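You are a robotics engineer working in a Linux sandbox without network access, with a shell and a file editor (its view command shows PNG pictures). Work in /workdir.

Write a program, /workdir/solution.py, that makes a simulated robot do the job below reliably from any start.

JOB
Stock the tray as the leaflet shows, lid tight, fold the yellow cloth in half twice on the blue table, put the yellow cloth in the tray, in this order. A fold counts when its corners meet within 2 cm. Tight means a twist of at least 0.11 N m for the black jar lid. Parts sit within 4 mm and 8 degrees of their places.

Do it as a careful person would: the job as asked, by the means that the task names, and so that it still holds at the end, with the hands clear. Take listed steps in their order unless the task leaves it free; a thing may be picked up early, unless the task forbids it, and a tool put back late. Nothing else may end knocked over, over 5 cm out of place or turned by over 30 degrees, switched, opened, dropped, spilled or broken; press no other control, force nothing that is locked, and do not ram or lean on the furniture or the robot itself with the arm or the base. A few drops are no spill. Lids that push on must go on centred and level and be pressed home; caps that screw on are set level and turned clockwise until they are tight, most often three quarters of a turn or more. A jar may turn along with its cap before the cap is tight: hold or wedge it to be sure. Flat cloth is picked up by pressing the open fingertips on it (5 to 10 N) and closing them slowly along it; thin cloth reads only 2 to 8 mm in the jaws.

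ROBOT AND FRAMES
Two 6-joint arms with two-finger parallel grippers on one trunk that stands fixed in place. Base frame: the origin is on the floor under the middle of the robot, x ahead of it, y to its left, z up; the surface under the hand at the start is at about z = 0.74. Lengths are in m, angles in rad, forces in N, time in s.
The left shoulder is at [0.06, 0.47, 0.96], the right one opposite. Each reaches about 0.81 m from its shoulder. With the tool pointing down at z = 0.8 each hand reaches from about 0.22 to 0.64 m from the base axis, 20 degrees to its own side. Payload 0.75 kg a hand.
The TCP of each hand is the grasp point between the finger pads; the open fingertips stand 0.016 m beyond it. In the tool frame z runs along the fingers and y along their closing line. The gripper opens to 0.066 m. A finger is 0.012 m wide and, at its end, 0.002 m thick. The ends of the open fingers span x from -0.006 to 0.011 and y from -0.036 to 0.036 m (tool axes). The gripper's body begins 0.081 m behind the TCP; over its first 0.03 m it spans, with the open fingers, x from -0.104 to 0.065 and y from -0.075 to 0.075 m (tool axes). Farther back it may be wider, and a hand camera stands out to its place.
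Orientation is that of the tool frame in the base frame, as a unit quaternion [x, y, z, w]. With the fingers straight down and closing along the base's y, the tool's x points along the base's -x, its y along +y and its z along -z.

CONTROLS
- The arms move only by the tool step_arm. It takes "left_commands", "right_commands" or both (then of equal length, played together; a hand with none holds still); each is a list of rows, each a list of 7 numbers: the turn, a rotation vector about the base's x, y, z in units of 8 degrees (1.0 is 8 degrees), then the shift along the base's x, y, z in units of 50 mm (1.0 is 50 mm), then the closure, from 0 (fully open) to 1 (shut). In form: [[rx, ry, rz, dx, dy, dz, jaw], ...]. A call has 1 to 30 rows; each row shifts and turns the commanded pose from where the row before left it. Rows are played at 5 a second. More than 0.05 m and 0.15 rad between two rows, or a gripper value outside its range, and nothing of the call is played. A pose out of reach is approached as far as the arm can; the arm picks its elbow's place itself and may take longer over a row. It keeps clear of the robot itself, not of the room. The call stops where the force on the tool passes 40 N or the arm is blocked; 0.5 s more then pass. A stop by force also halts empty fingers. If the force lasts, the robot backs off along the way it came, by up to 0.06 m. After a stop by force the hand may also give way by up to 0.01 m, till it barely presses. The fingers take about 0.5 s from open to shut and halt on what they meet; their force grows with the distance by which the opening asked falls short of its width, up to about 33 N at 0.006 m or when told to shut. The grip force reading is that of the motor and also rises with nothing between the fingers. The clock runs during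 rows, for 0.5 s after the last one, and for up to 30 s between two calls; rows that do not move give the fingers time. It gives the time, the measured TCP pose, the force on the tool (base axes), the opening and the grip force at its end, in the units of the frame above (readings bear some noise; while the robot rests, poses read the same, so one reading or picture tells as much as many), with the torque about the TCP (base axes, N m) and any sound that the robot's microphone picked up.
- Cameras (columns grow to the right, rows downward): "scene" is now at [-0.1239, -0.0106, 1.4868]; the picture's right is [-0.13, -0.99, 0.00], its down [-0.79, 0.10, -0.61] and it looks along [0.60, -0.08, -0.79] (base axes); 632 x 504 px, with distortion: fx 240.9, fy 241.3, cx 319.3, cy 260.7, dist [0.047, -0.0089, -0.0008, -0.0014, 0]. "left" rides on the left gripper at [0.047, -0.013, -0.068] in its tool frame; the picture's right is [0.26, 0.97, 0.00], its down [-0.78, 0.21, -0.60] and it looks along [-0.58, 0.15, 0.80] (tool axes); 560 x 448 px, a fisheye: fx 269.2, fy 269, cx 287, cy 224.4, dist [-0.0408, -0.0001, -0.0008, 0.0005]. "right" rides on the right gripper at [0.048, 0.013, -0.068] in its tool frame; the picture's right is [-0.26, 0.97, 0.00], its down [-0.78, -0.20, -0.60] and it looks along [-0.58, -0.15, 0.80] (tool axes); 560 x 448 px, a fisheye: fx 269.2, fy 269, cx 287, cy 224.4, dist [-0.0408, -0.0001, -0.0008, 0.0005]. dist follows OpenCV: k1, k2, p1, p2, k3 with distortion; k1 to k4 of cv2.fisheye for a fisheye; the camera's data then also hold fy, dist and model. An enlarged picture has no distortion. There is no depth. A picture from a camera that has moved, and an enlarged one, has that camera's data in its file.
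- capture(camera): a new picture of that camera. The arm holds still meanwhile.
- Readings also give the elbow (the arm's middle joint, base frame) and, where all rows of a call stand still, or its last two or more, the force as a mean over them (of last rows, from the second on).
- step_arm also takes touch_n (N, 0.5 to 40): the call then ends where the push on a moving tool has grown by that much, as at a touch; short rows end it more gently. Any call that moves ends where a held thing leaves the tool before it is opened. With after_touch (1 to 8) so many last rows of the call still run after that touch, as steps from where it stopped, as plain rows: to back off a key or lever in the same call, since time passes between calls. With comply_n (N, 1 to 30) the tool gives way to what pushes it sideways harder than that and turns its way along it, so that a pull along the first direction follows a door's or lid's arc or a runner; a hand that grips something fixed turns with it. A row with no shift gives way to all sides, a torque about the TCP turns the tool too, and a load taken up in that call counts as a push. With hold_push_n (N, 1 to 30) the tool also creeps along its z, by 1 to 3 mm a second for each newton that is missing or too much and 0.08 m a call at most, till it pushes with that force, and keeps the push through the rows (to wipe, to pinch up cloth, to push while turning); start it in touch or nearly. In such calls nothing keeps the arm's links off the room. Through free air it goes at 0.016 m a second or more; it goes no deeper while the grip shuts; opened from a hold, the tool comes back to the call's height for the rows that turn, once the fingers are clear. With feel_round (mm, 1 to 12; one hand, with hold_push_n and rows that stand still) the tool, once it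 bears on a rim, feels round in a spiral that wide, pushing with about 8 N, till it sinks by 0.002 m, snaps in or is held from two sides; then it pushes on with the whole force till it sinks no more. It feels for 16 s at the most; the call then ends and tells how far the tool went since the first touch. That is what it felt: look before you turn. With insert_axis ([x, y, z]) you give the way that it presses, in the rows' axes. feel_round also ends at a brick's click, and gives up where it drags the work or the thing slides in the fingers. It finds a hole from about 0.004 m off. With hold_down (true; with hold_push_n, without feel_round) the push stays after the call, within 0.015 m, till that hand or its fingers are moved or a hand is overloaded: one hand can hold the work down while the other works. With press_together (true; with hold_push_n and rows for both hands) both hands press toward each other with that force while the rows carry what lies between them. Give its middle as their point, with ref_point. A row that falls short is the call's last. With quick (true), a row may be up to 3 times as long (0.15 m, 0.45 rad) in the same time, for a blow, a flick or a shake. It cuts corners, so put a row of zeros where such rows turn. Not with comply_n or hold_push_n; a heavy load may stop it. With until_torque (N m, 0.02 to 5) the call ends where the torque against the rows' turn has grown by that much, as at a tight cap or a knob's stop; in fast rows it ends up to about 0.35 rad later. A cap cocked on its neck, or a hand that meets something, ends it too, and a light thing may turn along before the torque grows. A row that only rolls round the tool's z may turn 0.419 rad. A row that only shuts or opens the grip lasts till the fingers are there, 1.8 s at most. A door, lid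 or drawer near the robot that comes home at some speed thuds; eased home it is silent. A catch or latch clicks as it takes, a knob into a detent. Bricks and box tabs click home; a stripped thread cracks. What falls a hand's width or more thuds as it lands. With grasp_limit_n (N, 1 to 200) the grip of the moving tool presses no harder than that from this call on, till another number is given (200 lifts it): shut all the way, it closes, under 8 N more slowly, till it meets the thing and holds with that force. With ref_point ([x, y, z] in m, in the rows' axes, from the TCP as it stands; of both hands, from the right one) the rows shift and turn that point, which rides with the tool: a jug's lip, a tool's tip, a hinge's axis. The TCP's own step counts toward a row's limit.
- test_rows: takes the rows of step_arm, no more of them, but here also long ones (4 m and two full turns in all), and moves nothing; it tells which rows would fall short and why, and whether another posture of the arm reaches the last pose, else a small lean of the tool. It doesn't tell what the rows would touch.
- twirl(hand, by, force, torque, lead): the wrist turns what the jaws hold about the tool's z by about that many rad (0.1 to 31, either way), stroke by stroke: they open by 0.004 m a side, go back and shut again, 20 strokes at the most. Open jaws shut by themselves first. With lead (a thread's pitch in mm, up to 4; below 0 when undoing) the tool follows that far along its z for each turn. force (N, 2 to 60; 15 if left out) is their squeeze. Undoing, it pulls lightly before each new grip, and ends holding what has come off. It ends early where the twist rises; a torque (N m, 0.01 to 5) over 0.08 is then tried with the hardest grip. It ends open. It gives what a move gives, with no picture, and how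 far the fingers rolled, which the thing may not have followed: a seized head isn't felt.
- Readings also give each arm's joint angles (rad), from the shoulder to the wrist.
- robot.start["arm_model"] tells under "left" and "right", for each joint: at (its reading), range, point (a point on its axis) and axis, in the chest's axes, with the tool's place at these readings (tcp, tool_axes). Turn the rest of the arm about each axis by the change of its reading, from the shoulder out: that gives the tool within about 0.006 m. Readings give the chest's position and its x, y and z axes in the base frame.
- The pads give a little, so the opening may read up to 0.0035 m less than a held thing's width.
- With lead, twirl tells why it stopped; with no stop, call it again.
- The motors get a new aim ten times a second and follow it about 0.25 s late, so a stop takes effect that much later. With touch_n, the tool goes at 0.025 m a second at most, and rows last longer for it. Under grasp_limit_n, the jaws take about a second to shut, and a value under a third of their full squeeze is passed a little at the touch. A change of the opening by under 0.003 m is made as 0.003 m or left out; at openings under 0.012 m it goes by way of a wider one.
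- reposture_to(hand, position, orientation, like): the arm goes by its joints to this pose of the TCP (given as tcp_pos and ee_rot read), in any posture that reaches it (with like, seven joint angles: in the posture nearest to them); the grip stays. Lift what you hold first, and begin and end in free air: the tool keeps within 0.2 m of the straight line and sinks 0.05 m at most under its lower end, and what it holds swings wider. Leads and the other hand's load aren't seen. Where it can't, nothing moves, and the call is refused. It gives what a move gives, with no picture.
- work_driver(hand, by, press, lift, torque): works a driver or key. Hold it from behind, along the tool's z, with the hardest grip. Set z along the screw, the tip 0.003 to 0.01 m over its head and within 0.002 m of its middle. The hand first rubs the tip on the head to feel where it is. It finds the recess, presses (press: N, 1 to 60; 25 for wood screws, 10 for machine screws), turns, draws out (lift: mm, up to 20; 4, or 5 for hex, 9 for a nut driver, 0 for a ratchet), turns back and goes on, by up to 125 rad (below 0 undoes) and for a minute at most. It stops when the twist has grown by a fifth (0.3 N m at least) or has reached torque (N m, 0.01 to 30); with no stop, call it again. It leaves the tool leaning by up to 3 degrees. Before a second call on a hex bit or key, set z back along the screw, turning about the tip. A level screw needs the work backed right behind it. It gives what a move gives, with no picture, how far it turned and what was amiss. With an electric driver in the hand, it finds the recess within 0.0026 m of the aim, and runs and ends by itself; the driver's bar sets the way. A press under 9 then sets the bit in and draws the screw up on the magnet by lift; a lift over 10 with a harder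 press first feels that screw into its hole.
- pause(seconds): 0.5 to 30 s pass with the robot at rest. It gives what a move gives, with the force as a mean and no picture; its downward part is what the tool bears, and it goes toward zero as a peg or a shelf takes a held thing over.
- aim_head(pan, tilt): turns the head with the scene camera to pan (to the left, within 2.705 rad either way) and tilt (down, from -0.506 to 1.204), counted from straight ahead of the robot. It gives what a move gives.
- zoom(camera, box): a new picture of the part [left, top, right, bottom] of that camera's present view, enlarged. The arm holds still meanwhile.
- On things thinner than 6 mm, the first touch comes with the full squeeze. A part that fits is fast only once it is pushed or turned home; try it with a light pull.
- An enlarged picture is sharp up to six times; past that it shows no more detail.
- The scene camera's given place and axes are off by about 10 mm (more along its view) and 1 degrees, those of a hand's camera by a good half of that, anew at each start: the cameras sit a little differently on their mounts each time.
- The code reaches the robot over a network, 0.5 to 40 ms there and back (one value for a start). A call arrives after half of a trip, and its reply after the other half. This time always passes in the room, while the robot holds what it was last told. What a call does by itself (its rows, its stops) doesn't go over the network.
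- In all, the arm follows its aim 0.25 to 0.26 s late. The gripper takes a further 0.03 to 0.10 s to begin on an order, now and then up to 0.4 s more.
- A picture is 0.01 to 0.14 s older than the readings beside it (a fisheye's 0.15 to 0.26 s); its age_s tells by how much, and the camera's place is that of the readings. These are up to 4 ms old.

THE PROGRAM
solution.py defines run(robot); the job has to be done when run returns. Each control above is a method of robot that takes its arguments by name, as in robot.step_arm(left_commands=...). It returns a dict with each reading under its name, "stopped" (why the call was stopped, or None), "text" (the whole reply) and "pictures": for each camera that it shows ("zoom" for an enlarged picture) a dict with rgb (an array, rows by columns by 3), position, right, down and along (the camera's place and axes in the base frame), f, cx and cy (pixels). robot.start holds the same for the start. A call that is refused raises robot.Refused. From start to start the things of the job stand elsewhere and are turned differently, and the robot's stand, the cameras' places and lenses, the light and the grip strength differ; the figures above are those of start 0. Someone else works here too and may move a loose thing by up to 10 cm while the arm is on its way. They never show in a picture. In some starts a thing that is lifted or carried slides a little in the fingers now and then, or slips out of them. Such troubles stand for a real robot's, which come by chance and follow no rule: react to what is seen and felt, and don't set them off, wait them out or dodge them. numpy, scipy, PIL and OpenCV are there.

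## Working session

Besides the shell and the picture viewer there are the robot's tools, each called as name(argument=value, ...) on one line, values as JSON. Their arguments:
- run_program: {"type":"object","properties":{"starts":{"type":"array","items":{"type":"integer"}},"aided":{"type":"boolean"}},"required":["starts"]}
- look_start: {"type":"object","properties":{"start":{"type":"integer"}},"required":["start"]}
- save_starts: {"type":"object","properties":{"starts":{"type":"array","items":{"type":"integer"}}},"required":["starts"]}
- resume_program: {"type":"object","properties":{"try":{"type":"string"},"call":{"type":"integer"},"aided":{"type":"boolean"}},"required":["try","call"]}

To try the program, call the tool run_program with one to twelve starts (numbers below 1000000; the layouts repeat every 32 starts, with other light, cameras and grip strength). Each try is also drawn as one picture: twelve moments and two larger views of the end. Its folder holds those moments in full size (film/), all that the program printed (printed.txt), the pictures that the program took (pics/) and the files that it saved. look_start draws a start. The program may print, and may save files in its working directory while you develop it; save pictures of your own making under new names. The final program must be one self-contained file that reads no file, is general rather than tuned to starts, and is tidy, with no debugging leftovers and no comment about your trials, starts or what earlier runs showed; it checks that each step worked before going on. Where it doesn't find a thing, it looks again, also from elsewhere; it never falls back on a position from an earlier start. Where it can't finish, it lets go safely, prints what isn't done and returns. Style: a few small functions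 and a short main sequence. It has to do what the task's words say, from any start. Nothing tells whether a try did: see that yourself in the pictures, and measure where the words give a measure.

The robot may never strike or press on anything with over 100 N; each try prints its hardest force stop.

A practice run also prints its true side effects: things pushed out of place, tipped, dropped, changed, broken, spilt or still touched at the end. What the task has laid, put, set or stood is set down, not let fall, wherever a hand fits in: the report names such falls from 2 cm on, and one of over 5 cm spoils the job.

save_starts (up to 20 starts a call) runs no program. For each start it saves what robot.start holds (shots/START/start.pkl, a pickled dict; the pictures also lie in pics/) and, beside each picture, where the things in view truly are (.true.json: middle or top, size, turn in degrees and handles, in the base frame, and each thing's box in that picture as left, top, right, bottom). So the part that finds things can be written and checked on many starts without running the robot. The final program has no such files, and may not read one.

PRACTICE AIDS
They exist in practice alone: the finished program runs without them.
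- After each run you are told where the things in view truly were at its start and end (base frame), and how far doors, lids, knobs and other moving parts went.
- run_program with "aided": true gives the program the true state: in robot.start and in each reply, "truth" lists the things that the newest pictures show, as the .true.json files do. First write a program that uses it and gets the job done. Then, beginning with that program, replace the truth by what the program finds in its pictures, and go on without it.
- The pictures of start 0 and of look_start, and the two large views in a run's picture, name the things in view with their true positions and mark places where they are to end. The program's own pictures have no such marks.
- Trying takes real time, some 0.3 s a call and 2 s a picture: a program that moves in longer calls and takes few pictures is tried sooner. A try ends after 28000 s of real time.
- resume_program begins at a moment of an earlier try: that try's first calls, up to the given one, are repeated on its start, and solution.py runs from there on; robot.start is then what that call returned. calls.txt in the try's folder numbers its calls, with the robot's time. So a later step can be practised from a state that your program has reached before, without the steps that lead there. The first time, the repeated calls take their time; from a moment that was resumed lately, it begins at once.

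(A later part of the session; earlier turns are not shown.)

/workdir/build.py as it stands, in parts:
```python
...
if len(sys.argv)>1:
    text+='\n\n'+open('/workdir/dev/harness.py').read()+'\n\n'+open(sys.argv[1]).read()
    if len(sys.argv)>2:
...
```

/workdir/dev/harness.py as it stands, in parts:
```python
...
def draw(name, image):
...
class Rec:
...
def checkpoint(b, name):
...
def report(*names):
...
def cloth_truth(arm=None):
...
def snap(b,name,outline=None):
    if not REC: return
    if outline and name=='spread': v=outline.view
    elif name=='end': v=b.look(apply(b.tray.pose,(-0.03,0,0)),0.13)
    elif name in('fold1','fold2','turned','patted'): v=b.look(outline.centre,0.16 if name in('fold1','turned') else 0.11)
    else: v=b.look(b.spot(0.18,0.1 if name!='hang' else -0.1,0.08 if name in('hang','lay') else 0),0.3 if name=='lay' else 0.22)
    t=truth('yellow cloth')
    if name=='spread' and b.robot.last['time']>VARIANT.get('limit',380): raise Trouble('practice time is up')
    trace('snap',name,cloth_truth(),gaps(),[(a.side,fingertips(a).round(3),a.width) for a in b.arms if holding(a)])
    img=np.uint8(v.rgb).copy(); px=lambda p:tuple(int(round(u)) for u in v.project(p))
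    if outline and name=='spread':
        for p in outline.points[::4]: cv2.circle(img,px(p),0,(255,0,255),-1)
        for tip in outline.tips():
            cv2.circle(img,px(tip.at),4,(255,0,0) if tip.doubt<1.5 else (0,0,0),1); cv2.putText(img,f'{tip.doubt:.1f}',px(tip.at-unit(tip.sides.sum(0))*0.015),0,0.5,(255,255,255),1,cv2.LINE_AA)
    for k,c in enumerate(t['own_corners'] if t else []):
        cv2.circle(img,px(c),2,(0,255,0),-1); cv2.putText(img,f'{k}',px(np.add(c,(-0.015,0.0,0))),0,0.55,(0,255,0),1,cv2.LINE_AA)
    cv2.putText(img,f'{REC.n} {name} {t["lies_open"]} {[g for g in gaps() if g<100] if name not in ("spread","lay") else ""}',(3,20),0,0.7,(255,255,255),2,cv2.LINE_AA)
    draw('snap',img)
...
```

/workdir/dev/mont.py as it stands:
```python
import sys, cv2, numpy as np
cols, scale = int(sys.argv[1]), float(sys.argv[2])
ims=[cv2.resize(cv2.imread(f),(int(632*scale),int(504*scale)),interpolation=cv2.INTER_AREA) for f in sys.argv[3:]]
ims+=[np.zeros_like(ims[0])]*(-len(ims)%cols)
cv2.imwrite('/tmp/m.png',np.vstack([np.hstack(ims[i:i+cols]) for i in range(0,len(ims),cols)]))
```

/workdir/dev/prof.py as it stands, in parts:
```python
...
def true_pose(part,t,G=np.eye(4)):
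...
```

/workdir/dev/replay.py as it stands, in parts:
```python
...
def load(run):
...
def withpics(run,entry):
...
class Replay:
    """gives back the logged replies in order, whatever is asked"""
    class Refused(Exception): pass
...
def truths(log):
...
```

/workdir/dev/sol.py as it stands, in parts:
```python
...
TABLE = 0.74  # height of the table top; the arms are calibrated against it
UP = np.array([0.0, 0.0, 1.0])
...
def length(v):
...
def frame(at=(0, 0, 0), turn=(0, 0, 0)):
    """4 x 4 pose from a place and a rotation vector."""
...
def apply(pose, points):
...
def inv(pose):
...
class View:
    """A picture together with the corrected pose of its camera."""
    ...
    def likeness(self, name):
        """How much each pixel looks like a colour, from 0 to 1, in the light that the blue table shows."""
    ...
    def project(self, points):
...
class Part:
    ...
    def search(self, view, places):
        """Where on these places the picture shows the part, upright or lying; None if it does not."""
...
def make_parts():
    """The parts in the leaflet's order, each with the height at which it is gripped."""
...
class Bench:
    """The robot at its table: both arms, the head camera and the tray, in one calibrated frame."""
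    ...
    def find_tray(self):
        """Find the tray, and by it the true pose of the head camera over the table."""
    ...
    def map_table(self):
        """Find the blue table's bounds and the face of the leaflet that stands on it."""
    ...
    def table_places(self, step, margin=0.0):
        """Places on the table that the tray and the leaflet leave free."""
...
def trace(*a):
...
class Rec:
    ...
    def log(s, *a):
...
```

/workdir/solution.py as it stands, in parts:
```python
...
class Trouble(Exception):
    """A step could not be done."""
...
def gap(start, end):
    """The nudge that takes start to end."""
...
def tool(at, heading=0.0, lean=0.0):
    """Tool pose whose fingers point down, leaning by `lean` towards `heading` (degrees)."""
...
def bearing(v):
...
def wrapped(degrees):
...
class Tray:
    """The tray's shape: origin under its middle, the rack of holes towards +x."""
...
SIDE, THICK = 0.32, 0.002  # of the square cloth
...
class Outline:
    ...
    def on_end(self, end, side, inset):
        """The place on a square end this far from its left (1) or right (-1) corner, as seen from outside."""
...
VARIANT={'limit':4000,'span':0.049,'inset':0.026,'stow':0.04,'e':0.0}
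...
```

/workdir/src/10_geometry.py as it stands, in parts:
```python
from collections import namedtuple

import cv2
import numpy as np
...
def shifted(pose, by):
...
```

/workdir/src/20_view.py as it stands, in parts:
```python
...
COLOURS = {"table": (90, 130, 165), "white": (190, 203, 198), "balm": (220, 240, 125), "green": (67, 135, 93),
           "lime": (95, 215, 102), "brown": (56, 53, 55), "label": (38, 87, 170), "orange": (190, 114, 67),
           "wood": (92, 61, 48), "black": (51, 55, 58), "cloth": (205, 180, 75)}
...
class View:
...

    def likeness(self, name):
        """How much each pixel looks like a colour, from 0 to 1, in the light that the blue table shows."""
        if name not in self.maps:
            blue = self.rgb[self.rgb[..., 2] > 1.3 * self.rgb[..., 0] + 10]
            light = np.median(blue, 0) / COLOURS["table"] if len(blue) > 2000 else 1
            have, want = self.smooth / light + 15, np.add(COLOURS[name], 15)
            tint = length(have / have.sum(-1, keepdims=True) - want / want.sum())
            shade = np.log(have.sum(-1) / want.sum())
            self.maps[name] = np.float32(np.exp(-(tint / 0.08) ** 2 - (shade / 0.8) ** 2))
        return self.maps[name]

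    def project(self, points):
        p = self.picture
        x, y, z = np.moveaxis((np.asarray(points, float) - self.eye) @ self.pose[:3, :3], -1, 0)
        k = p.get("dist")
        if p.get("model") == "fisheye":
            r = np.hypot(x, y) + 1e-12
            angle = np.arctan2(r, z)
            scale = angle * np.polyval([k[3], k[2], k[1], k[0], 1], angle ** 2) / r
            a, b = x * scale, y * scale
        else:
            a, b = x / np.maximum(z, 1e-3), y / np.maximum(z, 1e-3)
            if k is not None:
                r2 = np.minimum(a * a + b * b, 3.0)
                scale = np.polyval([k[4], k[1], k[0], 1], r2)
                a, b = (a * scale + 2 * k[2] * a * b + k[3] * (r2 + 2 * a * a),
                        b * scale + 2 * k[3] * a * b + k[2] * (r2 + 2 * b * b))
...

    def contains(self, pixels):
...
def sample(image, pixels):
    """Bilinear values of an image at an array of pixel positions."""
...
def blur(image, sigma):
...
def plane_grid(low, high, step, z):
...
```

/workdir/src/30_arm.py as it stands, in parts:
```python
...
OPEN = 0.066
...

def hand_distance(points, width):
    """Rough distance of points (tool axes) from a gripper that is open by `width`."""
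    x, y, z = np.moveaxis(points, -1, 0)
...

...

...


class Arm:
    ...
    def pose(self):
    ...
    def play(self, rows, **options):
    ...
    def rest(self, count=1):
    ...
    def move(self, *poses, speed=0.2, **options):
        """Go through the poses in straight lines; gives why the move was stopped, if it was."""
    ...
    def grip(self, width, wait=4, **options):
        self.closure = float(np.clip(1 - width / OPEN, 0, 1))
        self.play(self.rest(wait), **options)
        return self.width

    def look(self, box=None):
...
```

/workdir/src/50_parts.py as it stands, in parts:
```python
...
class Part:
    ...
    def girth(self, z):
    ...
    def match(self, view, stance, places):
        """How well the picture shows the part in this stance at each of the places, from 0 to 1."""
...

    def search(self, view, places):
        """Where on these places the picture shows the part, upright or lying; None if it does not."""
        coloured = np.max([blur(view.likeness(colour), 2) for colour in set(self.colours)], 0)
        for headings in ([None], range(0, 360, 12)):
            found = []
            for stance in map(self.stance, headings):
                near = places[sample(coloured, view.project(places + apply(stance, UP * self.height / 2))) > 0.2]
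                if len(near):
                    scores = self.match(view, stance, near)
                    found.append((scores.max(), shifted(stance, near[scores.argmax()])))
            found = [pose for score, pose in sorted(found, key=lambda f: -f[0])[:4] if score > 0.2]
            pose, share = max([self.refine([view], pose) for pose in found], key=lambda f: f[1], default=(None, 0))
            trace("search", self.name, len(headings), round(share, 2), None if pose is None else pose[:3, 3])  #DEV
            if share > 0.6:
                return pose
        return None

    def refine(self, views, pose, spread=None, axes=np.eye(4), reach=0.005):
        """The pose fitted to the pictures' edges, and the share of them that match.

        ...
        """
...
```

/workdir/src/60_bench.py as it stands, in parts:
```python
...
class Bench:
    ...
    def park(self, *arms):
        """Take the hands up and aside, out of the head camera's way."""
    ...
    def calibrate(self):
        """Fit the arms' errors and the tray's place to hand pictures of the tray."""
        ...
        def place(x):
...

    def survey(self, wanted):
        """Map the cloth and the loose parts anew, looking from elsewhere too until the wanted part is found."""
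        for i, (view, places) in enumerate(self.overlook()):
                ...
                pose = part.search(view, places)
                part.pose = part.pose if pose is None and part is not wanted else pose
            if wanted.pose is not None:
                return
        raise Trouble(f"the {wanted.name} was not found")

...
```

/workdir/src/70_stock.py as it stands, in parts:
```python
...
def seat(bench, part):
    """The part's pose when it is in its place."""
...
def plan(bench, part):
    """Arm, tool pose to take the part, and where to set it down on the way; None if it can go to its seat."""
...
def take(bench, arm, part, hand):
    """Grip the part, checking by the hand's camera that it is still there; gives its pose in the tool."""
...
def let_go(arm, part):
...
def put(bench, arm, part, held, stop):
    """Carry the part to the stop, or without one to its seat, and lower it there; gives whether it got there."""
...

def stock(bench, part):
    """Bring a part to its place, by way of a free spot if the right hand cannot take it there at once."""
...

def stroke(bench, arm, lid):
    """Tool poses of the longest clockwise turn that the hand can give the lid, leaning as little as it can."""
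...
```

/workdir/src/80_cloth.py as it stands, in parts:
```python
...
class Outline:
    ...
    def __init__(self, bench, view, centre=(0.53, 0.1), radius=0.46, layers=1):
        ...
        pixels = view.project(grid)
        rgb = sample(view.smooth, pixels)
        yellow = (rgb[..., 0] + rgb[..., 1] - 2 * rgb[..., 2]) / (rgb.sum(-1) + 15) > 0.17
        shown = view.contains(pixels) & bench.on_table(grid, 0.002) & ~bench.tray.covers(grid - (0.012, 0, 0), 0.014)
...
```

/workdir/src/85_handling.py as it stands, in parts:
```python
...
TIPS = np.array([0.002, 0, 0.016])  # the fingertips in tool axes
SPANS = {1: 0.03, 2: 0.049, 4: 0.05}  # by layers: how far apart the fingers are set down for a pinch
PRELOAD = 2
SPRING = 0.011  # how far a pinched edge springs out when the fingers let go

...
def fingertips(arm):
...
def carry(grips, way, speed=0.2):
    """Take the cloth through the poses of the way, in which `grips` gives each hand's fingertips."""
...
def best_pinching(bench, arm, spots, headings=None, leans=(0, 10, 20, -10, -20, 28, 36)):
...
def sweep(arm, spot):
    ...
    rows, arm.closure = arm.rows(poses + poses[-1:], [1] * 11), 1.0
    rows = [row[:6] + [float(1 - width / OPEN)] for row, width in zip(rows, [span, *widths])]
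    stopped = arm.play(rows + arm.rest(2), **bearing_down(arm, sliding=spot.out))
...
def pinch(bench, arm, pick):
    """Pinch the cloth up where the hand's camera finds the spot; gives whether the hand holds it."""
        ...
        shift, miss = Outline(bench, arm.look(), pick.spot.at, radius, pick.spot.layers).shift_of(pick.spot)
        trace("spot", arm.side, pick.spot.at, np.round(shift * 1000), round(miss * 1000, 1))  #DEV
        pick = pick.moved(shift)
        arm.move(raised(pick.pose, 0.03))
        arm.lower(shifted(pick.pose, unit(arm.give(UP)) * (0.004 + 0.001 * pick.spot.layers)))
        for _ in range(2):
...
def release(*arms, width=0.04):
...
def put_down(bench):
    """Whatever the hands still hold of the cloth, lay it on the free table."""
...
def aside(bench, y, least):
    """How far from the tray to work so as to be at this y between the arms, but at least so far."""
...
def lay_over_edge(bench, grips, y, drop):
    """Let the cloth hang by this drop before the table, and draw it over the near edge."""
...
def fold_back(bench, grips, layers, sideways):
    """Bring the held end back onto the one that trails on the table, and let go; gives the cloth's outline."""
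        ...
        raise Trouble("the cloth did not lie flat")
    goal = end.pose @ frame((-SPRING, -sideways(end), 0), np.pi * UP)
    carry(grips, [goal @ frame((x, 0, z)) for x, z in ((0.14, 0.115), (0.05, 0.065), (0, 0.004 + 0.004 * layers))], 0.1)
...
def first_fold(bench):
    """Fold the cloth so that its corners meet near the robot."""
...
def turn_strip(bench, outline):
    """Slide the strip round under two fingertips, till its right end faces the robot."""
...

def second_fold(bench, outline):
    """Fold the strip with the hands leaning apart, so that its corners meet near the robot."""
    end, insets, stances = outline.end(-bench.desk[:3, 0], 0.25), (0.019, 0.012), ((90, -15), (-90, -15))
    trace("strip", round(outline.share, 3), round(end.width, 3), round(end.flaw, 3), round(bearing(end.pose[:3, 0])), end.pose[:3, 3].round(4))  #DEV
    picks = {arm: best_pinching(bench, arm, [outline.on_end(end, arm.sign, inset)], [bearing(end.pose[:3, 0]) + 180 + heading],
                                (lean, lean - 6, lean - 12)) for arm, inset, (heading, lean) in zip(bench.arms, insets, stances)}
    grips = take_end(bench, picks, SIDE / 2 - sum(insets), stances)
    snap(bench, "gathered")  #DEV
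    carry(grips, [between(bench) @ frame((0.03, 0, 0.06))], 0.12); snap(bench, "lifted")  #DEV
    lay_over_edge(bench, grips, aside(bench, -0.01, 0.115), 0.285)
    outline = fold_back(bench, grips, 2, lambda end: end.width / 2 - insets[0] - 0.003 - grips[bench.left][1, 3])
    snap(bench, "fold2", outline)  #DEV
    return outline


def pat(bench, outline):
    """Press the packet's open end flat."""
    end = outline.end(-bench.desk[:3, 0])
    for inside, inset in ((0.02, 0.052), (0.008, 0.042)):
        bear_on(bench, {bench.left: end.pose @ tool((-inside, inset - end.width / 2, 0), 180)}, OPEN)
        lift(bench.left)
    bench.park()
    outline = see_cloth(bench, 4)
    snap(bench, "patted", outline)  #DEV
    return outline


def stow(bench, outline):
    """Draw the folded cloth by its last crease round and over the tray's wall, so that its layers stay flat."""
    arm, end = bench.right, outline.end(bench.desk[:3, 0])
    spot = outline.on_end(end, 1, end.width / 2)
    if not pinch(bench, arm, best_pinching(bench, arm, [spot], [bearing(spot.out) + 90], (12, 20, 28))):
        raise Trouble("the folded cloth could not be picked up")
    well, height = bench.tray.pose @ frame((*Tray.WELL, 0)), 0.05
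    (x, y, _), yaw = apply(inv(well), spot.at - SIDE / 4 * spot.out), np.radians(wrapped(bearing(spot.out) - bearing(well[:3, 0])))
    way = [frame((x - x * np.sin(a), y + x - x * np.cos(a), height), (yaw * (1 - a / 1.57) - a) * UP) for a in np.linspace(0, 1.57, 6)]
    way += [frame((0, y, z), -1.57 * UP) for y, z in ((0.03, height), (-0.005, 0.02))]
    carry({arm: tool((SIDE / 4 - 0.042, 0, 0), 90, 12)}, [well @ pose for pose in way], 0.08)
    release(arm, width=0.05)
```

```bash
cd /workdir; cat dev/find.py | head -60; cat dev/replay.py | head -40; ls runs/031_start12 | head -60 | tr '\n' ' '
```

```text
from prof import *
import time
def bench_of(run):
    rb=Replay(run); log=rb.log; b=Bench(rb); cal=pickle.load(open(glob.glob(run+'/*cal.pkl')[0],'rb')); t=truths(log)
    b.G=cal['tray']@inv(frame((*t['wooden tray']['centre'][:2],TABLE))); b.tray=Tray(cal['tray']); b.correction=cal['correction']
    b.left.error,b.right.error=cal['left'],cal['right']
    n=[e[0] for e in log if e[1]=='capture' and e[2]['camera']=='scene'][1]
    whole=View(withpics(run,log[n])['pictures']['scene'],b.correction); z=View(withpics(run,log[n+1])['pictures']['zoom'],b.correction)
    b.look=lambda c=None,r=0: whole if c is None else z
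    b.park=lambda *a: None
    b.map_table(); b.t=t; b.z=z
    return b
if __name__=='__main__':
  ims=[]
  for run in sorted(glob.glob('/workdir/runs/010_*')):
    b=bench_of(run); t0=time.time(); b.survey(b.parts[0])
    print(run[-2:],[(p.name,None if p.pose is None else round(length(p.pose[:3,3]-true_pose(p,b.t,b.G)[:3,3])*1000,1)) for p in b.parts],f'{time.time()-t0:.1f}s')
    im=dots(b.z,b.obstacles()[::3],scale=1); dots(b.z,b.table_places(0.02),(255,255,0),1,im); ims.append(cv2.resize(im,None,fx=.7,fy=.7,interpolation=cv2.INTER_AREA))
  save('/tmp/m.png',*ims,cols=4)
import sys; sys.path.insert(0,'/workdir/dev')
import numpy as np, pickle, cv2, glob, os
import sol
from sol import *
def load(run):
    out=[]
    with open(f'{run}/log.pkl','rb') as f:
        while True:
            try: out.append(pickle.load(f))
            except EOFError: return out
def withpics(run,entry):
    n,name,kw,r=entry; r=dict(r); r['pictures']={k:dict(v,rgb=cv2.imread(f'{run}/p{n:04d}_{k}.png')[...,::-1].copy()) for k,v in r['pictures'].items()}
    return r
class Replay:
    """gives back the logged replies in order, whatever is asked"""
    class Refused(Exception): pass
    def __init__(s,run):
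        s.run=run; s.log=load(run); s.start=withpics(run,s.log[0]); s.n=0
    def __getattr__(s,name):
        def call(**kw):
            while True:
                s.n+=1
                if s.log[s.n][1]==name or name=='step_arm': break
            if s.log[s.n][1]!=name: s.n-=1; return s.last
            r=withpics(s.run,s.log[s.n])
            if name=='step_arm':
                while s.log[s.n+1][1]=='step_arm' and False: s.n+=1
                s.last=r
            return r
        return call
def truths(log):
    t={}
    for n,name,kw,r in log:
        for x in r.get('truth') or []: t[x['name']]=x
    return t
def dots(view,pts,col=(255,0,0),scale=2,img=None):
    if img is None: img=cv2.resize(np.uint8(view.rgb),None,fx=scale,fy=scale,interpolation=cv2.INTER_CUBIC)
    for u in (view.project(pts).reshape(-1,2)+0.5)*scale-0.5:
        if abs(u).max()<1e4: cv2.circle(img,(int(u[0]*16),int(u[1]*16)),16,col,-1,cv2.LINE_AA,4)
    return img
calls.txt film film.png log.pkl log.txt p0000_left.png p0000_right.png p0000_scene.png p0004_scene.png p0005_zoom.png p0008_left.png p0011_left.png p0014_left.png p0017_left.png p0020_left.png p0023_left.png p0027_right.png p0030_right.png p0033_right.png p0036_right.png p0040_right.png p0043_right.png p0045_scene.png p0046_zoom.png p0049_zoom.png p0050_zoom.png p0053_left.png p0057_right.png p0061_left.png pics printed.txt solution.py 
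```

```bash
cd /workdir; cat dev/prof.py | head -30; cat > dev/find2.py <<'E'
from prof import *
import time
def bench_of(run):
    rb=Replay(run); log=rb.log; b=Bench(rb); t=truths(log[:52])
    caps=[e[0] for e in log if e[1]=='capture' and e[2]['camera']=='scene']
    pic=lambda n:list(withpics(run,log[n])['pictures'].values())[0]
    seq=iter([caps[0],caps[0]+1,caps[1],caps[1]+1])
    b.look=lambda c=None,r=0: View(pic(next(seq)),b.correction)
    rb.aim_head=lambda **k:None
    b.find_tray(); b.map_table()
    zs=[e[0] for e in log if e[1]=='zoom' and e[0]>caps[1]+1]
    b.z=View(pic(zs[1]),b.correction); b.zn=zs[1]
    t=truths(log[:zs[1]+1]); b.t=t
    b.G=b.tray.pose@inv(frame((*t['wooden tray']['centre'][:2],TABLE)))
    return b
if __name__=='__main__':
  out={}
  for run in sorted(glob.glob('/workdir/runs/03[123]_*')+glob.glob('/workdir/runs/02[5-9]_*')+glob.glob('/workdir/runs/030_*')+glob.glob('/workdir/runs/010_*')):
    try: b=bench_of(run)
    except Exception as e: continue
    out[run.split('/')[-1]]=dict(picture=b.z.picture,correction=b.correction,places=b.table_places(0.004,0.004),true={p.name:true_pose(p,b.t,b.G) for p in b.parts},n=b.zn)
  pickle.dump(out,open('/tmp/finds.pkl','wb')); print(len(out),sorted({int(k.split('start')[1]) for k in out}))
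E
cd dev; time python3 find2.py
```

```text
import sys; sys.path.insert(0,'/workdir/dev')
from replay import *
NAMES={'jar':'white tester jar','lid':'black jar lid','spray':'tester spray','roll-on':'orange roll-on','stick':'massage stick'}
def true_pose(part,t,G=np.eye(4)):
    x=t[NAMES[part.name]]; c=np.array(x['centre'])
    if x['tilt']>45:
        ax=towards(x['yaw']+90); T=frame(c,np.cross(UP,ax)*np.radians(x['tilt']))
    else: T=frame(c)
    return G@T@frame((0,0,-part.height/2))
def closeups(s):
    run=f'/workdir/runs/009_start{s}'; cal=pickle.load(open(f'/workdir/dev/cal{s}.pkl','rb')); rb=Replay(run); t=truths(rb.log)
    names={int(os.path.basename(f)[:4]):pickle.load(open(f,'rb'))[0] for f in glob.glob(run+'/*_view.pkl')}
    out={}
    for side in('left','right'):
        arm=Arm(rb,side); arm.error=cal[side]
        for v in hand_views(run,side,arm):
            if v.n in names: out.setdefault(names[v.n],[]).append(v)
    n0=[e[0] for e in rb.log if e[1]=='zoom'][4]
    for k,n in enumerate(('white tester jar','tester spray','orange roll-on','massage stick','black jar lid')):
        out.setdefault(n,[]).append(View(withpics(run,rb.log[n0+k])['pictures']['zoom'],cal['correction']))
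    return out,t,cal['G']
if __name__=='__main__':
    ims=[]
    for s in (1,8,12):
        V,t,G=closeups(s)
        for p in make_parts():
            T=true_pose(p,t,G); res=[]
            for k,v in enumerate(V[NAMES[p.name]]):
                if v.picture.get('model')=='fisheye': continue
                sp=[0.01,0.01,1e-5,1e-5,1e-5,0.1 if p.name=='stick' else 1e-5]
60 [0, 1, 2, 3, 4, 5, 6, 7, 8, 9, 10, 11, 12, 13, 14, 15, 16, 17, 18, 19, 20, 22, 32, 34, 35, 36, 37, 38, 39, 41, 50, 51, 54, 55]
real	0m30.292s
user	0m35.386s
sys	0m0.999s
```

```bash
cd /workdir; cat > dev/find3.py <<'E'
from prof import *
import time
D=pickle.load(open('/tmp/finds.pkl','rb')); seen=set(); bad=[]
def err(p,pose,true):
    if pose is None: return 999
    return round(1000*max(length(apply(pose,UP*z)-apply(true,UP*z)) for z in(0,p.height)))
t0=time.time()
for k,d in D.items():
    s=int(k.split('start')[1])
    if s in seen: continue
    seen.add(s); v=View(d['picture'],d['correction']); row=[]
    for p in make_parts():
        pose=p.search(v,d['places']); e=err(p,pose,d['true'][p.name]); row.append(e)
        if p.name=='stick' and d['true']['stick'][2,2]<0.5 and pose is not None:
            flip=d['true']['stick']@frame(UP*p.height,(np.pi,0,0)); row[-1]=min(e,err(p,pose,flip))
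        if row[-1]>8: bad.append((k,p.name,row[-1],d['true'][p.name][:3,3].round(3),d['true'][p.name][:3,2].round(2)))
    print(k,row,end='; ')
print(time.time()-t0)
for b in bad: print(b)
E
cd dev; python3 find3.py
```

```text
010_start32 [2, 2, 1, 2, 1]; 010_start34 [3, 2, 2, 999, 999]; 010_start35 [3, 999, 2, 999, 999]; 010_start36 [2, 999, 999, 999, 999]; 010_start37 [2, 999, 999, 1, 1]; 010_start38 [3, 2, 999, 999, 999]; 010_start39 [2, 999, 1, 999, 999]; 010_start41 [2, 1, 1, 1, 999]; 010_start50 [3, 1, 999, 999, 999]; 010_start51 [2, 2, 999, 2, 2]; 010_start54 [2, 1, 999, 999, 999]; 010_start55 [3, 999, 2, 0, 2]; 025_start0 [3, 2, 1, 3, 2]; 025_start1 [4, 2, 2, 2, 1]; 025_start18 [4, 2, 1, 2, 3]; 025_start2 [5, 3, 3, 1, 2]; 025_start22 [3, 1, 2, 2, 1]; 025_start3 [4, 2, 1, 2, 4]; 025_start4 [3, 2, 3, 1, 2]; 025_start5 [3, 1, 2, 0, 1]; 025_start6 [3, 2, 1, 2, 1]; 025_start7 [3, 4, 2, 2, 2]; 025_start8 [4, 2, 2, 1, 2]; 025_start9 [3, 2, 2, 2, 1]; 031_start10 [4, 2, 2, 3, 1]; 031_start11 [4, 3, 2, 2, 85]; 031_start12 [999, 999, 999, 999, 999]; 031_start13 [4, 1, 0, 1, 2]; 031_start19 [3, 2, 2, 2, 3]; 032_start14 [3, 2, 2, 1, 1]; 033_start15 [3, 2, 2, 2, 82]; 033_start16 [4, 2, 1, 3, 2]; 033_start17 [2, 2, 2, 1, 1]; 033_start20 [3, 2, 2, 2, 82]; 25.01768732070923
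('010_start34', 'roll-on', 999, array([0.272, 0.045, 0.74 ]), array([0., 0., 1.]))
('010_start34', 'stick', 999, array([ 0.362, -0.057,  0.747]), array([0.96, 0.28, 0.03]))
('010_start35', 'lid', 999, array([0.301, 0.04 , 0.74 ]), array([0., 0., 1.]))
('010_start35', 'roll-on', 999, array([ 0.478, -0.095,  0.74 ]), array([0., 0., 1.]))
('010_start35', 'stick', 999, array([ 0.32 , -0.065,  0.747]), array([ 0.96, -0.29,  0.03]))
('010_start36', 'lid', 999, array([0.486, 0.064, 0.74 ]), array([0., 0., 1.]))
('010_start36', 'spray', 999, array([0.333, 0.185, 0.74 ]), array([0., 0., 1.]))
('010_start36', 'roll-on', 999, array([0.359, 0.067, 0.74 ]), array([0., 0., 1.]))
('010_start36', 'stick', 999, array([ 0.354, -0.043,  0.747]), array([ 0.8 , -0.6 ,  0.03]))
('010_start37', 'lid', 999, array([0.353, 0.15 , 0.74 ]), array([0., 0., 1.]))
('010_start37', 'spray', 999, array([0.523, 0.203, 0.74 ]), array([0., 0., 1.]))
('010_start38', 'spray', 999, array([0.452, 0.085, 0.74 ]), array([0., 0., 1.]))
('010_start38', 'roll-on', 999, array([0.394, 0.059, 0.74 ]), array([0., 0., 1.]))
('010_start38', 'stick', 999, array([ 0.445, -0.085,  0.747]), array([0.98, 0.21, 0.03]))
('010_start39', 'lid', 999, array([0.645, 0.09 , 0.74 ]), array([0., 0., 1.]))
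('010_start39', 'roll-on', 999, array([0.424, 0.111, 0.74 ]), array([0., 0., 1.]))
('010_start39', 'stick', 999, array([ 0.377, -0.112,  0.747]), array([0.98, 0.21, 0.03]))
('010_start41', 'stick', 999, array([ 0.297, -0.094,  0.747]), array([1.  , 0.05, 0.03]))
('010_start50', 'spray', 999, array([ 0.496, -0.138,  0.74 ]), array([0., 0., 1.]))
('010_start50', 'roll-on', 999, array([ 0.384, -0.06 ,  0.74 ]), array([0., 0., 1.]))
('010_start50', 'stick', 999, array([ 0.378, -0.098,  0.747]), array([ 0.81, -0.59,  0.03]))
('010_start51', 'spray', 999, array([0.267, 0.128, 0.74 ]), array([0., 0., 1.]))
('010_start54', 'spray', 999, array([0.446, 0.131, 0.74 ]), array([0., 0., 1.]))
('010_start54', 'roll-on', 999, array([0.547, 0.14 , 0.74 ]), array([0., 0., 1.]))
('010_start54', 'stick', 999, array([ 0.401, -0.128,  0.747]), array([0.83, 0.56, 0.03]))
('010_start55', 'lid', 999, array([0.404, 0.061, 0.74 ]), array([0., 0., 1.]))
('031_start11', 'stick', 85, array([ 0.32 , -0.02 ,  0.747]), array([ 1.  , -0.07,  0.03]))
('031_start12', 'jar', 999, array([0.394, 0.268, 0.74 ]), array([0., 0., 1.]))
('031_start12', 'lid', 999, array([0.47, 0.12, 0.74]), array([0., 0., 1.]))
('031_start12', 'spray', 999, array([0.58 , 0.108, 0.74 ]), array([0., 0., 1.]))
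('031_start12', 'roll-on', 999, array([0.322, 0.109, 0.74 ]), array([0., 0., 1.]))
('031_start12', 'stick', 999, array([ 0.446, -0.005,  0.747]), array([ 0.92, -0.39,  0.03]))
('033_start15', 'stick', 82, array([ 0.419, -0.026,  0.747]), array([ 0.99, -0.14,  0.03]))
('033_start20', 'stick', 82, array([ 0.509, -0.128,  0.747]), array([ 0.96, -0.29,  0.03]))
```

```bash
cd /workdir; head -12 runs/031_start12/log.txt | grep -v "\] move" | cut -c1-200; grep -v "\] move" runs/031_start12/log.txt | head -12 | cut -c1-200; python3 dev/mont.py 3 0.7 runs/031_start12/p0050_zoom.png runs/031_start12/p0045_scene.png runs/033_start15/p0049_zoom.png
```

```text
[5 t=5] head [-1.2  0.5 -6.   0.6 -0.6 -0.6] [0.9836]
[5 t=5] head [-1.2  0.5 -6.   0.6 -0.6 -0.6] [0.9836]
[44 t=52] calibrated [0.79 0.82 0.82 0.82 0.89 0.82 0.59 0.86 0.99 1.   0.95 0.98] [ 0.4413 -0.2843  0.74  ] [ 0.      0.     -0.8859]
[44 t=52] left [ 0.74 -0.49  0.28 -0.06 -0.92 -5.35] [ -0.8   2.   -1.8   5.4   1.   -1.4  -0.9   0.    2.6  -3.9 -10.2   2.4]
[44 t=52] right [-1.08  0.54 -0.29  1.96  4.03 -1.86] [ 1.5 -1.8 -0.2  5.5 -5.7 -2.1  3.9  5.3 -7.9 -1.7 -7.7 -1.2]
[45 t=52] desk [0.745 0.    0.74 ] 0.0
[46 t=52] leaflet 0.36851943 [ 0.6213 -0.2309  0.74  ] 0.0
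[49 t=60] tray [0.9901] [0.1 0.  0.1]
[50 t=60] search jar 1 0 None
[50 t=60] search jar 30 0 None
[50 t=60] search lid 1 0 None
[50 t=60] search lid 30 0 None
[50 t=60] search spray 1 0 None
```

View /tmp/m.png

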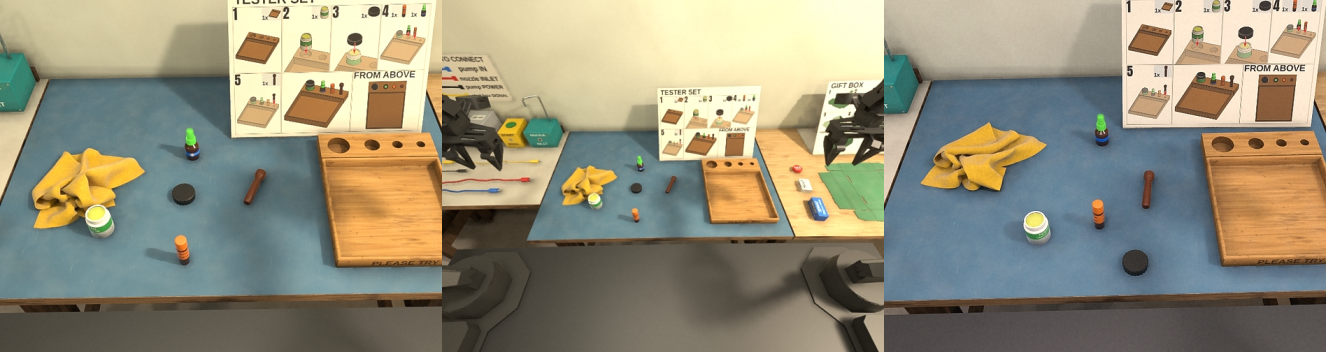

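```bash
cd /workdir/dev; cat > t.py <<'E'
from prof import *
ims=[]
for run,n in (('031_start12',45),('033_start15',44)):
    run='/workdir/runs/'+run; log=load(run); n=[e[0] for e in log if e[1]=='capture' and e[2]['camera']=='scene'][1]
    v=View(withpics(run,log[n])['pictures']['scene'],np.eye(4))
    m=v.rgb[...,2]>1.3*v.rgb[...,0]+10
    print(m.sum(),np.median(v.rgb[m],0),[v.smooth[int(p[1]),int(p[0])].round() for p in v.project([(0.3,0.3,0.74),(0.5,0,0.74),(0.7,0.3,0.74),(0.28,-0.1,0.74)])])
    ims+= [cv2.cvtColor(np.uint8(255*v.likeness('table')),cv2.COLOR_GRAY2RGB),cv2.cvtColor(np.uint8(255*m),cv2.COLOR_GRAY2RGB)]
cv2.imwrite('/tmp/m.png',cv2.resize(np.hstack(ims),None,fx=.5,fy=.5))
E
python3 t.py
```

```text
2147 [ 58. 130. 116.] [array([109., 140., 144.], dtype=float32), array([ 87., 111., 116.], dtype=float32), array([100., 126., 129.], dtype=float32), array([127., 155., 158.], dtype=float32)]
15394 [ 98. 125. 143.] [array([107., 135., 154.], dtype=float32), array([ 92., 119., 139.], dtype=float32), array([ 87., 112., 130.], dtype=float32), array([112., 138., 157.], dtype=float32)]
```

View /tmp/m.png

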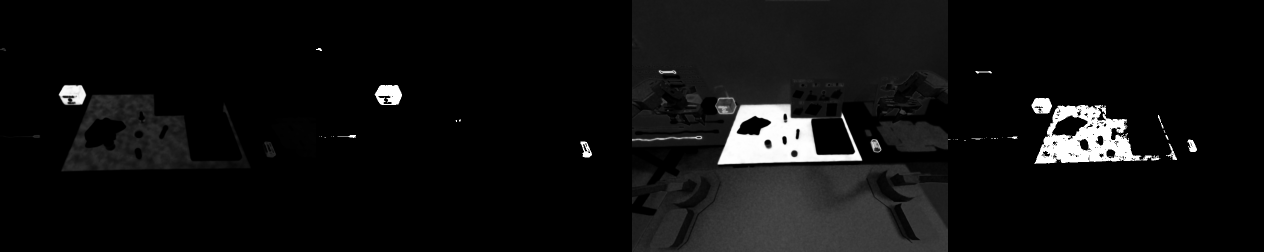

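```bash
cd /workdir; python3 - <<'E'
p='src/20_view.py'; s=open(p).read()
old=s[s.index('    def likeness'):s.index('    def project')]
new='''    @cached_property
    def plain(self):
        """The picture in a standard light, going by the colour that the blue table shows."""
        pixels = self.project(plane_grid((0.3, -0.4), (0.7, 0.45), 0.005, TABLE))
        rgb = sample(self.smooth, pixels)[self.contains(pixels)]
        blueness = rgb[:, 2] / (rgb[:, 0] + 10)
        table = rgb[blueness > 0.85 * np.percentile(np.r_[blueness, [1.2] * (len(rgb) // 8 + 1)], 92)]
        return np.float32(self.smooth * COLOURS["table"] / np.median(table, 0)) if len(table) > 30 else self.smooth

    def likeness(self, name):
        """How much each pixel looks like a colour, from 0 to 1."""
        if name not in self.maps:
            have, want = self.plain + 15, np.add(COLOURS[name], 15)
            tint = length(have / have.sum(-1, keepdims=True) - want / want.sum())
            shade = np.log(have.sum(-1) / want.sum())
            self.maps[name] = np.float32(np.exp(-(tint / 0.08) ** 2 - (shade / 0.8) ** 2))
        return self.maps[name]

'''
new=new.replace('''table = rgb[blueness > 0.85 * np.percentile(np.r_[blueness, [1.2] * (len(rgb) // 8 + 1)], 92)]''','''table = rgb[blueness > max(0.85 * np.percentile(np.r_[blueness, 0], 90), 1)]''')
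s=s.replace(old,new); open(p,'w').write(s)
p='src/10_geometry.py'; s=open(p).read()
s=s.replace("from collections import namedtuple\n","from collections import namedtuple\nfrom functools import cached_property\n"); open(p,'w').write(s)
p='src/80_cloth.py'; s=open(p).read()
s=s.replace("rgb = sample(view.smooth, pixels)\n        yellow","rgb = sample(view.plain, pixels)\n        yellow").replace("(rgb.sum(-1) + 15) > 0.17","(rgb.sum(-1) + 15) > 0.13"); open(p,'w').write(s)
p='src/50_parts.py'; s=open(p).read()
old=s[s.index('    def search'):s.index('    def refine')]
new='''    def search(self, view, places):
        """Where on these places the picture shows the part, upright or lying; None if it does not."""
        coloured, found = np.max([blur(view.likeness(colour), 2) for colour in set(self.colours)], 0), []
        for stance in map(self.stance, [None, *range(0, 360, 12)]):
            near = places[sample(coloured, view.project(places + apply(stance, UP * self.height / 2))) > 0.2]
            if len(near):
                scores = self.match(view, stance, near)
                found.append((scores.max() * (1 + stance[2, 2]), shifted(stance, near[scores.argmax()])))
        found = [pose for score, pose in sorted(found, key=lambda f: -f[0])[:5] if score > 0.2]
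        fits = [self.refine([view], pose) for pose in found]
        pose, share = max(fits, key=lambda f: f[1], default=(None, 0))
        trace("search", self.name, [(round(f[0][2, 2]), round(f[1], 2)) for f in fits], None if pose is None else pose[:3, 3])  #DEV
        return pose if share > 0.6 else None

'''
s=s.replace(old,new); open(p,'w').write(s)
E
python3 build.py exp/fold3.py; cd dev; sed -i "s/+glob.glob('\/workdir\/runs\/010_\*')//" find2.py; python3 find2.py; TRACE=1 python3 find3.py > /tmp/o.txt; python3 - <<'E'
import re
t=open('/tmp/o.txt').read()
for name in ('jar','lid','spray','roll-on','stick'):
    out=[]
    for m in re.finditer(r'search %s (\[.*?\]) '%name,t):
        f=eval(m.group(1).replace('np.float64','')); out.append((max([s for u,s in f if u],default=0),max([s for u,s in f if not u],default=0)))
    print(name,' '.join(f'{a:.2f}/{b:.2f}' for a,b in out))
print(re.findall(r'\d+_start\d+ \[.*?\]',t)); print(t[t.rindex('; '):])
E
```

```text
48 [0, 1, 2, 3, 4, 5, 6, 7, 8, 9, 10, 11, 12, 13, 14, 15, 16, 17, 18, 19, 20, 22]
jar 0.78/0.31 0.87/0.35 0.84/0.40 0.89/0.30 0.92/0.31 0.83/0.34 0.79/0.32 0.84/0.29 0.81/0.39 0.80/0.36 0.89/0.27 0.83/0.38 0.85/0.36 0.93/0.32 0.81/0.35 0.86/0.45 0.83/0.39 0.83/0.34 0.87/0.36 0.82/0.32 0.84/0.39 0.89/0.35
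lid 0.88/0.90 1.00/0.81 1.00/1.00 1.00/0.96 1.00/1.00 1.00/0.73 1.00/0.92 1.00/0.76 1.00/0.98 1.00/0.71 1.00/1.00 1.00/0.74 1.00/0.80 1.00/0.76 1.00/0.99 1.00/0.70 1.00/0.89 1.00/1.00 1.00/0.75 1.00/0.87 1.00/1.00 1.00/1.00
spray 0.85/0.31 0.86/0.37 0.90/0.43 0.94/0.41 0.88/0.36 0.87/0.39 0.82/0.31 0.90/0.44 0.86/0.43 0.91/0.41 0.96/0.44 0.91/0.38 0.81/0.30 0.93/0.34 0.93/0.44 0.90/0.39 0.81/0.33 0.88/0.39 0.94/0.49 0.90/0.41 0.85/0.36 0.87/0.33
roll-on 0.99/0.88 0.97/0.71 0.95/0.63 0.93/0.57 1.00/0.92 0.97/0.78 0.94/0.62 0.94/0.69 0.93/0.66 0.97/0.69 0.93/0.64 0.97/0.84 0.99/0.76 0.95/0.88 0.93/0.63 0.94/0.59 0.96/0.66 0.95/0.73 0.96/0.65 0.98/0.71 0.96/0.82 0.95/0.65
stick 0.31/1.00 0.25/0.98 0.39/1.00 0.32/1.00 0.32/0.99 0.48/0.68 0.26/0.99 0.27/1.00 0.33/0.99 0.28/0.98 0.40/0.92 0.31/1.00 0.34/1.00 0.74/1.00 0.30/1.00 0.26/0.99 0.24/1.00 0.29/1.00 0.64/1.00 0.28/1.00 0.30/0.97 0.74/1.00
['025_start0 [3, 29, 1, 3, 2]', '025_start1 [4, 2, 2, 2, 1]', '025_start18 [4, 2, 1, 2, 3]', '025_start2 [5, 3, 3, 1, 2]', '025_start22 [3, 1, 2, 2, 1]', '025_start3 [4, 2, 1, 2, 4]', '025_start4 [3, 2, 3, 1, 2]', '025_start5 [3, 1, 2, 0, 1]', '025_start6 [3, 2, 1, 2, 1]', '025_start7 [3, 4, 2, 2, 2]', '025_start8 [4, 2, 2, 1, 2]', '025_start9 [3, 2, 2, 2, 1]', '031_start10 [4, 2, 2, 3, 1]', '031_start11 [4, 3, 2, 2, 3]', '031_start12 [4, 2, 2, 1, 2]', '031_start13 [4, 1, 0, 1, 2]', '031_start19 [3, 2, 2, 2, 3]', '032_start14 [3, 2, 2, 1, 1]', '033_start15 [3, 2, 2, 2, 2]', '033_start16 [4, 2, 1, 3, 2]', '033_start17 [2, 2, 2, 1, 1]', '033_start20 [3, 2, 2, 2, 1]']
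; 47.62030076980591
('025_start0', 'lid', 29, array([0.481, 0.006, 0.74 ]), array([0., 0., 1.]))
```

```bash
cd /workdir; python3 - <<'E'
p='src/50_parts.py'; s=open(p).read()
s=s.replace("for stance in map(self.stance, [None, *range(0, 360, 12)]):","for stance in map(self.stance, [None, *range(0, 360 * (self.height > self.radius), 12)]):")
s=s.replace("pose, share = max(fits, key=lambda f: f[1], default=(None, 0))\n        trace","pose, share = max(fits, key=lambda f: f[1] + 0.05 * f[0][2, 2], default=(None, 0))\n        trace")
s=s.replace("360 * (self.height > self.radius)","360 if self.height > self.radius else 0")
open(p,'w').write(s)

p='src/30_arm.py'; s=open(p).read()
s=s.replace('''        self.closure = float(np.clip(1 - width / OPEN, 0, 1))
        self.play(self.rest(wait), **options)''','''        self.closure = closure_for(width)
        self.play(self.rest(wait), **options)''')
s=s.replace('''def hand_distance(points, width):''','''def closure_for(width):
    return float(np.clip(1 - width / OPEN, 0, 1))


def hand_distance(points, width):''')
open(p,'w').write(s)

import re
for p in ('src/70_stock.py','src/85_handling.py'):
    s=open(p).read()
    s=s.replace("float(1 - width / OPEN)","closure_for(width)")
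    s=re.sub(r"1 - ([\w.()]+) / OPEN",r"closure_for(\1)",s)
    open(p,'w').write(s)

p='src/60_bench.py'; s=open(p).read()
s=s.replace('''    def survey(self, wanted):
        """Map the cloth and the loose parts anew, looking from elsewhere too until the wanted part is found."""''','''    def survey(self, wanted, distrust=False):
        """Map the cloth and the loose parts anew, looking from elsewhere too until the wanted part is found."""''')
s=s.replace('''            if wanted.pose is not None:
                return''','''            if wanted.pose is not None and (i or not distrust):
                return''')
s=s.replace("part.pose = part.pose if pose is None and part is not wanted else pose","part.pose = part.pose if pose is None and (i or part is not wanted) else pose")
s=s.replace('''        raise Trouble(f"the {wanted.name} was not found")''','''        if wanted.pose is None:
            raise Trouble(f"the {wanted.name} was not found")''')
open(p,'w').write(s)

p='src/70_stock.py'; s=open(p).read()
old=s[s.index('def stock(bench'):s.index('def stroke')]
new='''def seated(bench, part):
    """Whether the head camera shows the part in its place."""
    bench.park()
    goal = seat(bench, part)
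    view = bench.look(apply(goal, UP * part.grip), 0.07)
    pose, share = part.refine([view], goal, [0.002, 0.002, 0.002, 0.05, 0.05, 1e-3])
    trace("seated", part.name, round(share, 2), np.round(gap(goal, pose) * ([1e3] * 3 + [57] * 3), 1), part.match(view, frame(), goal[None, :3, 3]))  #DEV
    return True


def stock(bench, part):
    """Bring a part to its place, by way of a free spot if the right hand cannot take it there at once."""
    misses = 0
    for _ in range(10):
        bench.survey(part, distrust=misses % 3 == 2)
        arm, hand, stop = plan(bench, part)
        trace("plan", part.name, arm.side, hand[:3, 3], np.round(hand[:3, 2], 2), None if stop is None else (stop[:3, 3], stop[:3, 2]))  #DEV
        held = take(bench, arm, part, hand)
        if held is None:
            misses += 1
            continue
        start = part.pose
        done = put(bench, arm, part, held, stop)
        if not done and arm.width > part.girth(part.grip):
            put(bench, arm, part, held, start)
        let_go(arm, part)
        if done and stop is None and seated(bench, part):
            part.pose = seat(bench, part)
            bench.loose.remove(part)
            return
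    raise Trouble(f"the {part.name} could not be brought to its place")


'''
s=s.replace(old,new); open(p,'w').write(s)

p='src/85_handling.py'; s=open(p).read()
s=s.replace("SPANS = {1: 0.03, 2: 0.049, 4: 0.05}","SPANS = {1: 0.03, 2: 0.049, 4: 0.04}")
s=s.replace('SPRING = 0.011  # how far','SPRING = {1: 0.011, 2: 0.014}  # by layers: how far').replace("frame((-SPRING, -sideways(end), 0)","frame((-SPRING[layers], -sideways(end), 0)")
old=s[s.index('def second_fold'):]
new='''def second_fold(bench, outline):
    """Fold the strip with the hands leaning apart, so that its corners meet near the robot."""
    (left, right), insets = bench.arms, (0.026, 0.013)
    end = outline.end(-bench.desk[:3, 0], 0.25)
    ahead = bearing(end.pose[:3, 0]) + 180
    trace("strip", round(outline.share, 3), round(end.width, 3), round(end.flaw, 3), round(bearing(end.pose[:3, 0])), end.pose[:3, 3].round(4))  #DEV
    for arm, inset, leans in zip(bench.arms, insets, ((0, -6), (-8, -14, -20, -26))):
        if not pinch(bench, arm, best_pinching(bench, arm, [outline.on_end(end, arm.sign, inset)], [ahead + 90 * arm.sign], leans)):
            raise Trouble("the cloth could not be picked up")
        if arm is left:
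            left.move(tool(fingertips(left), ahead + 90, -26) @ frame(-TIPS), speed=0.15)
    span = min((fingertips(right) - fingertips(left)) @ end.pose[:3, 1] + 0.004, SIDE / 2 - sum(insets))
    grips = {arm: tool((0, arm.sign * span / 2, 0), 90 * arm.sign, -18) for arm in bench.arms}
    snap(bench, "gathered")  #DEV
    lay_over_edge(bench, grips, aside(bench, -0.01, 0.115), 0.285)
    v = bench.look(bench.spot(0.05, aside(bench, -0.01, 0.115)), 0.09); trace('laid', (0,), cloth_truth(), [a.width for a in bench.arms]); draw('laid', v.rgb)  #DEV
    outline = fold_back(bench, grips, 2, lambda end: end.width / 2 - insets[0] - 0.005 - span / 2)
    snap(bench, "fold2", outline)  #DEV
    return outline


def stow(bench, outline):
    """Draw the folded cloth by its last crease round and over the tray's wall, so that its layers stay flat."""
    arm, end = bench.right, outline.end(bench.desk[:3, 0])
    spot = outline.on_end(end, 1, end.width / 2)
    if not pinch(bench, arm, best_pinching(bench, arm, [spot], [bearing(spot.out) + 90], (12, 20, 28))):
        raise Trouble("the folded cloth could not be picked up")
    snap(bench, "stow1")  #DEV
    well, height = bench.tray.pose @ frame((*Tray.WELL, 0)), 0.055
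    (x, y, _), yaw = apply(inv(well), spot.at - SIDE / 4 * spot.out), np.radians(wrapped(bearing(spot.out) - bearing(well[:3, 0])))
    way = [frame((x - x * np.sin(a), y + x - x * np.cos(a), height), (yaw * (1 - a / 1.57) - a) * UP) for a in np.linspace(0, 1.57, 6)]
    way += [frame((0, y, z), -1.57 * UP) for y, z in ((0.03, height), (-0.005, 0.02))]
    for part in (way[:2], way[2:]):
        carry({arm: tool((SIDE / 4 - 0.032, 0, 0), 90, 12)}, [well @ pose for pose in part], 0.08)
    release(arm, width=0.05)
    bench.park()
    snap(bench, "end")  #DEV
'''
s=s.replace(old,new)
s=s.replace('''        trace("spot", arm.side, pick.spot.at, np.round(shift * 1000), round(miss * 1000, 1))  #DEV
''','''        trace("spot", arm.side, pick.spot.at, np.round(shift * 1000), round(miss * 1000, 1))  #DEV
        if miss > 0.0045:
            break
''')
open(p,'w').write(s)

open('src/90_main.py','w').write('''# ---------------------------------------------------------------- the job

def set_up(bench):
    bench.park()
    bench.find_tray()
    bench.calibrate()
    bench.map_table()


def fold_and_stow(bench):
    """Fold the cloth twice and put it in the tray; whatever goes wrong, spread it out and begin again."""
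    bench.heap = bench.heap[:0]
    for attempts_left in reversed(range(4)):
        try:
            checkpoint(bench, "cloth")  #DEV
            strip = turn_strip(bench, first_fold(bench))
            checkpoint(bench, "turned")  #DEV
            packet = second_fold(bench, strip)
            checkpoint(bench, "fold2")  #DEV
            return stow(bench, packet)
        except Trouble as trouble:
            trace("trouble", trouble); snap(bench, "trouble")  #DEV
            if not attempts_left:
                raise trouble
            put_down(bench)


def run(robot):
    robot = Rec(robot)  #DEV
    bench = Bench(robot)
    jar, lid, *others = bench.parts
    steps = [("find the tray", set_up), ("stock the jar", stock, jar), ("set its lid on", stock, lid), ("tighten the lid", tighten, lid),
             *[("stock the " + part.name, stock, part) for part in others], ("fold the cloth and put it in the tray", fold_and_stow)]
    while steps:
        _, step, *things = steps[0]
        try:
            step(bench, *things)
        except (Trouble, robot.Refused) as trouble:
            print(f"Stopped: {trouble}. Not done: " + "; ".join(name for name, *_ in steps))
            return put_down(bench)
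        trace("done", steps[0][0]); report() if "stick" in steps[0][0] else 0; checkpoint(bench, "step")  #DEV
        steps.pop(0)
    print("The job is done.")
''')
p='dev/harness.py'; s=open(p).read()
s=s.replace("    if name=='spread' and b.robot.last['time']>VARIANT.get('limit',380): raise Trouble('practice time is up')\n","    if name=='spread' and b.robot.last['time']>VARIANT.get('limit',380): raise b.robot.Refused('practice time is up')\n")
open(p,'w').write(s)
open('exp/full.py','w').write("VARIANT={'limit':950}\n")
E
grep -n "closure_for" src/*.py | cut -c1-170; grep -h "\] spot" runs/03[1-8]_*/log.txt | awk '{print $NF}' | sort -n | awk '{a[NR]=$1} END{print NR,a[int(NR*.5)],a[int(NR*.9)],a[int(NR*.97)],a[int(NR*.99)],a[NR]}'; python3 build.py exp/full.py; python3 -m pyflakes solution.py 2>/dev/null | head
```

```text
src/30_arm.py:14:def closure_for(width):
src/30_arm.py:223:        self.closure = closure_for(width)
src/70_stock.py:97:    arm.closure = closure_for(opening(part))
src/85_handling.py:96:    rows = [row[:6] + [closure_for(width)] for row, width in zip(rows, [span, *widths])]
src/85_handling.py:100:        arm.closure = closure_for(arm.width)
src/85_handling.py:106:        arm.closure = closure_for(pick.span)
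src/85_handling.py:135:        arm.closure = closure_for(width)
src/85_handling.py:316:        arm.closure, pose = closure_for(width), reaching(arm, grip)
476 0.7 1.5 2.5 3.5 4.2
```

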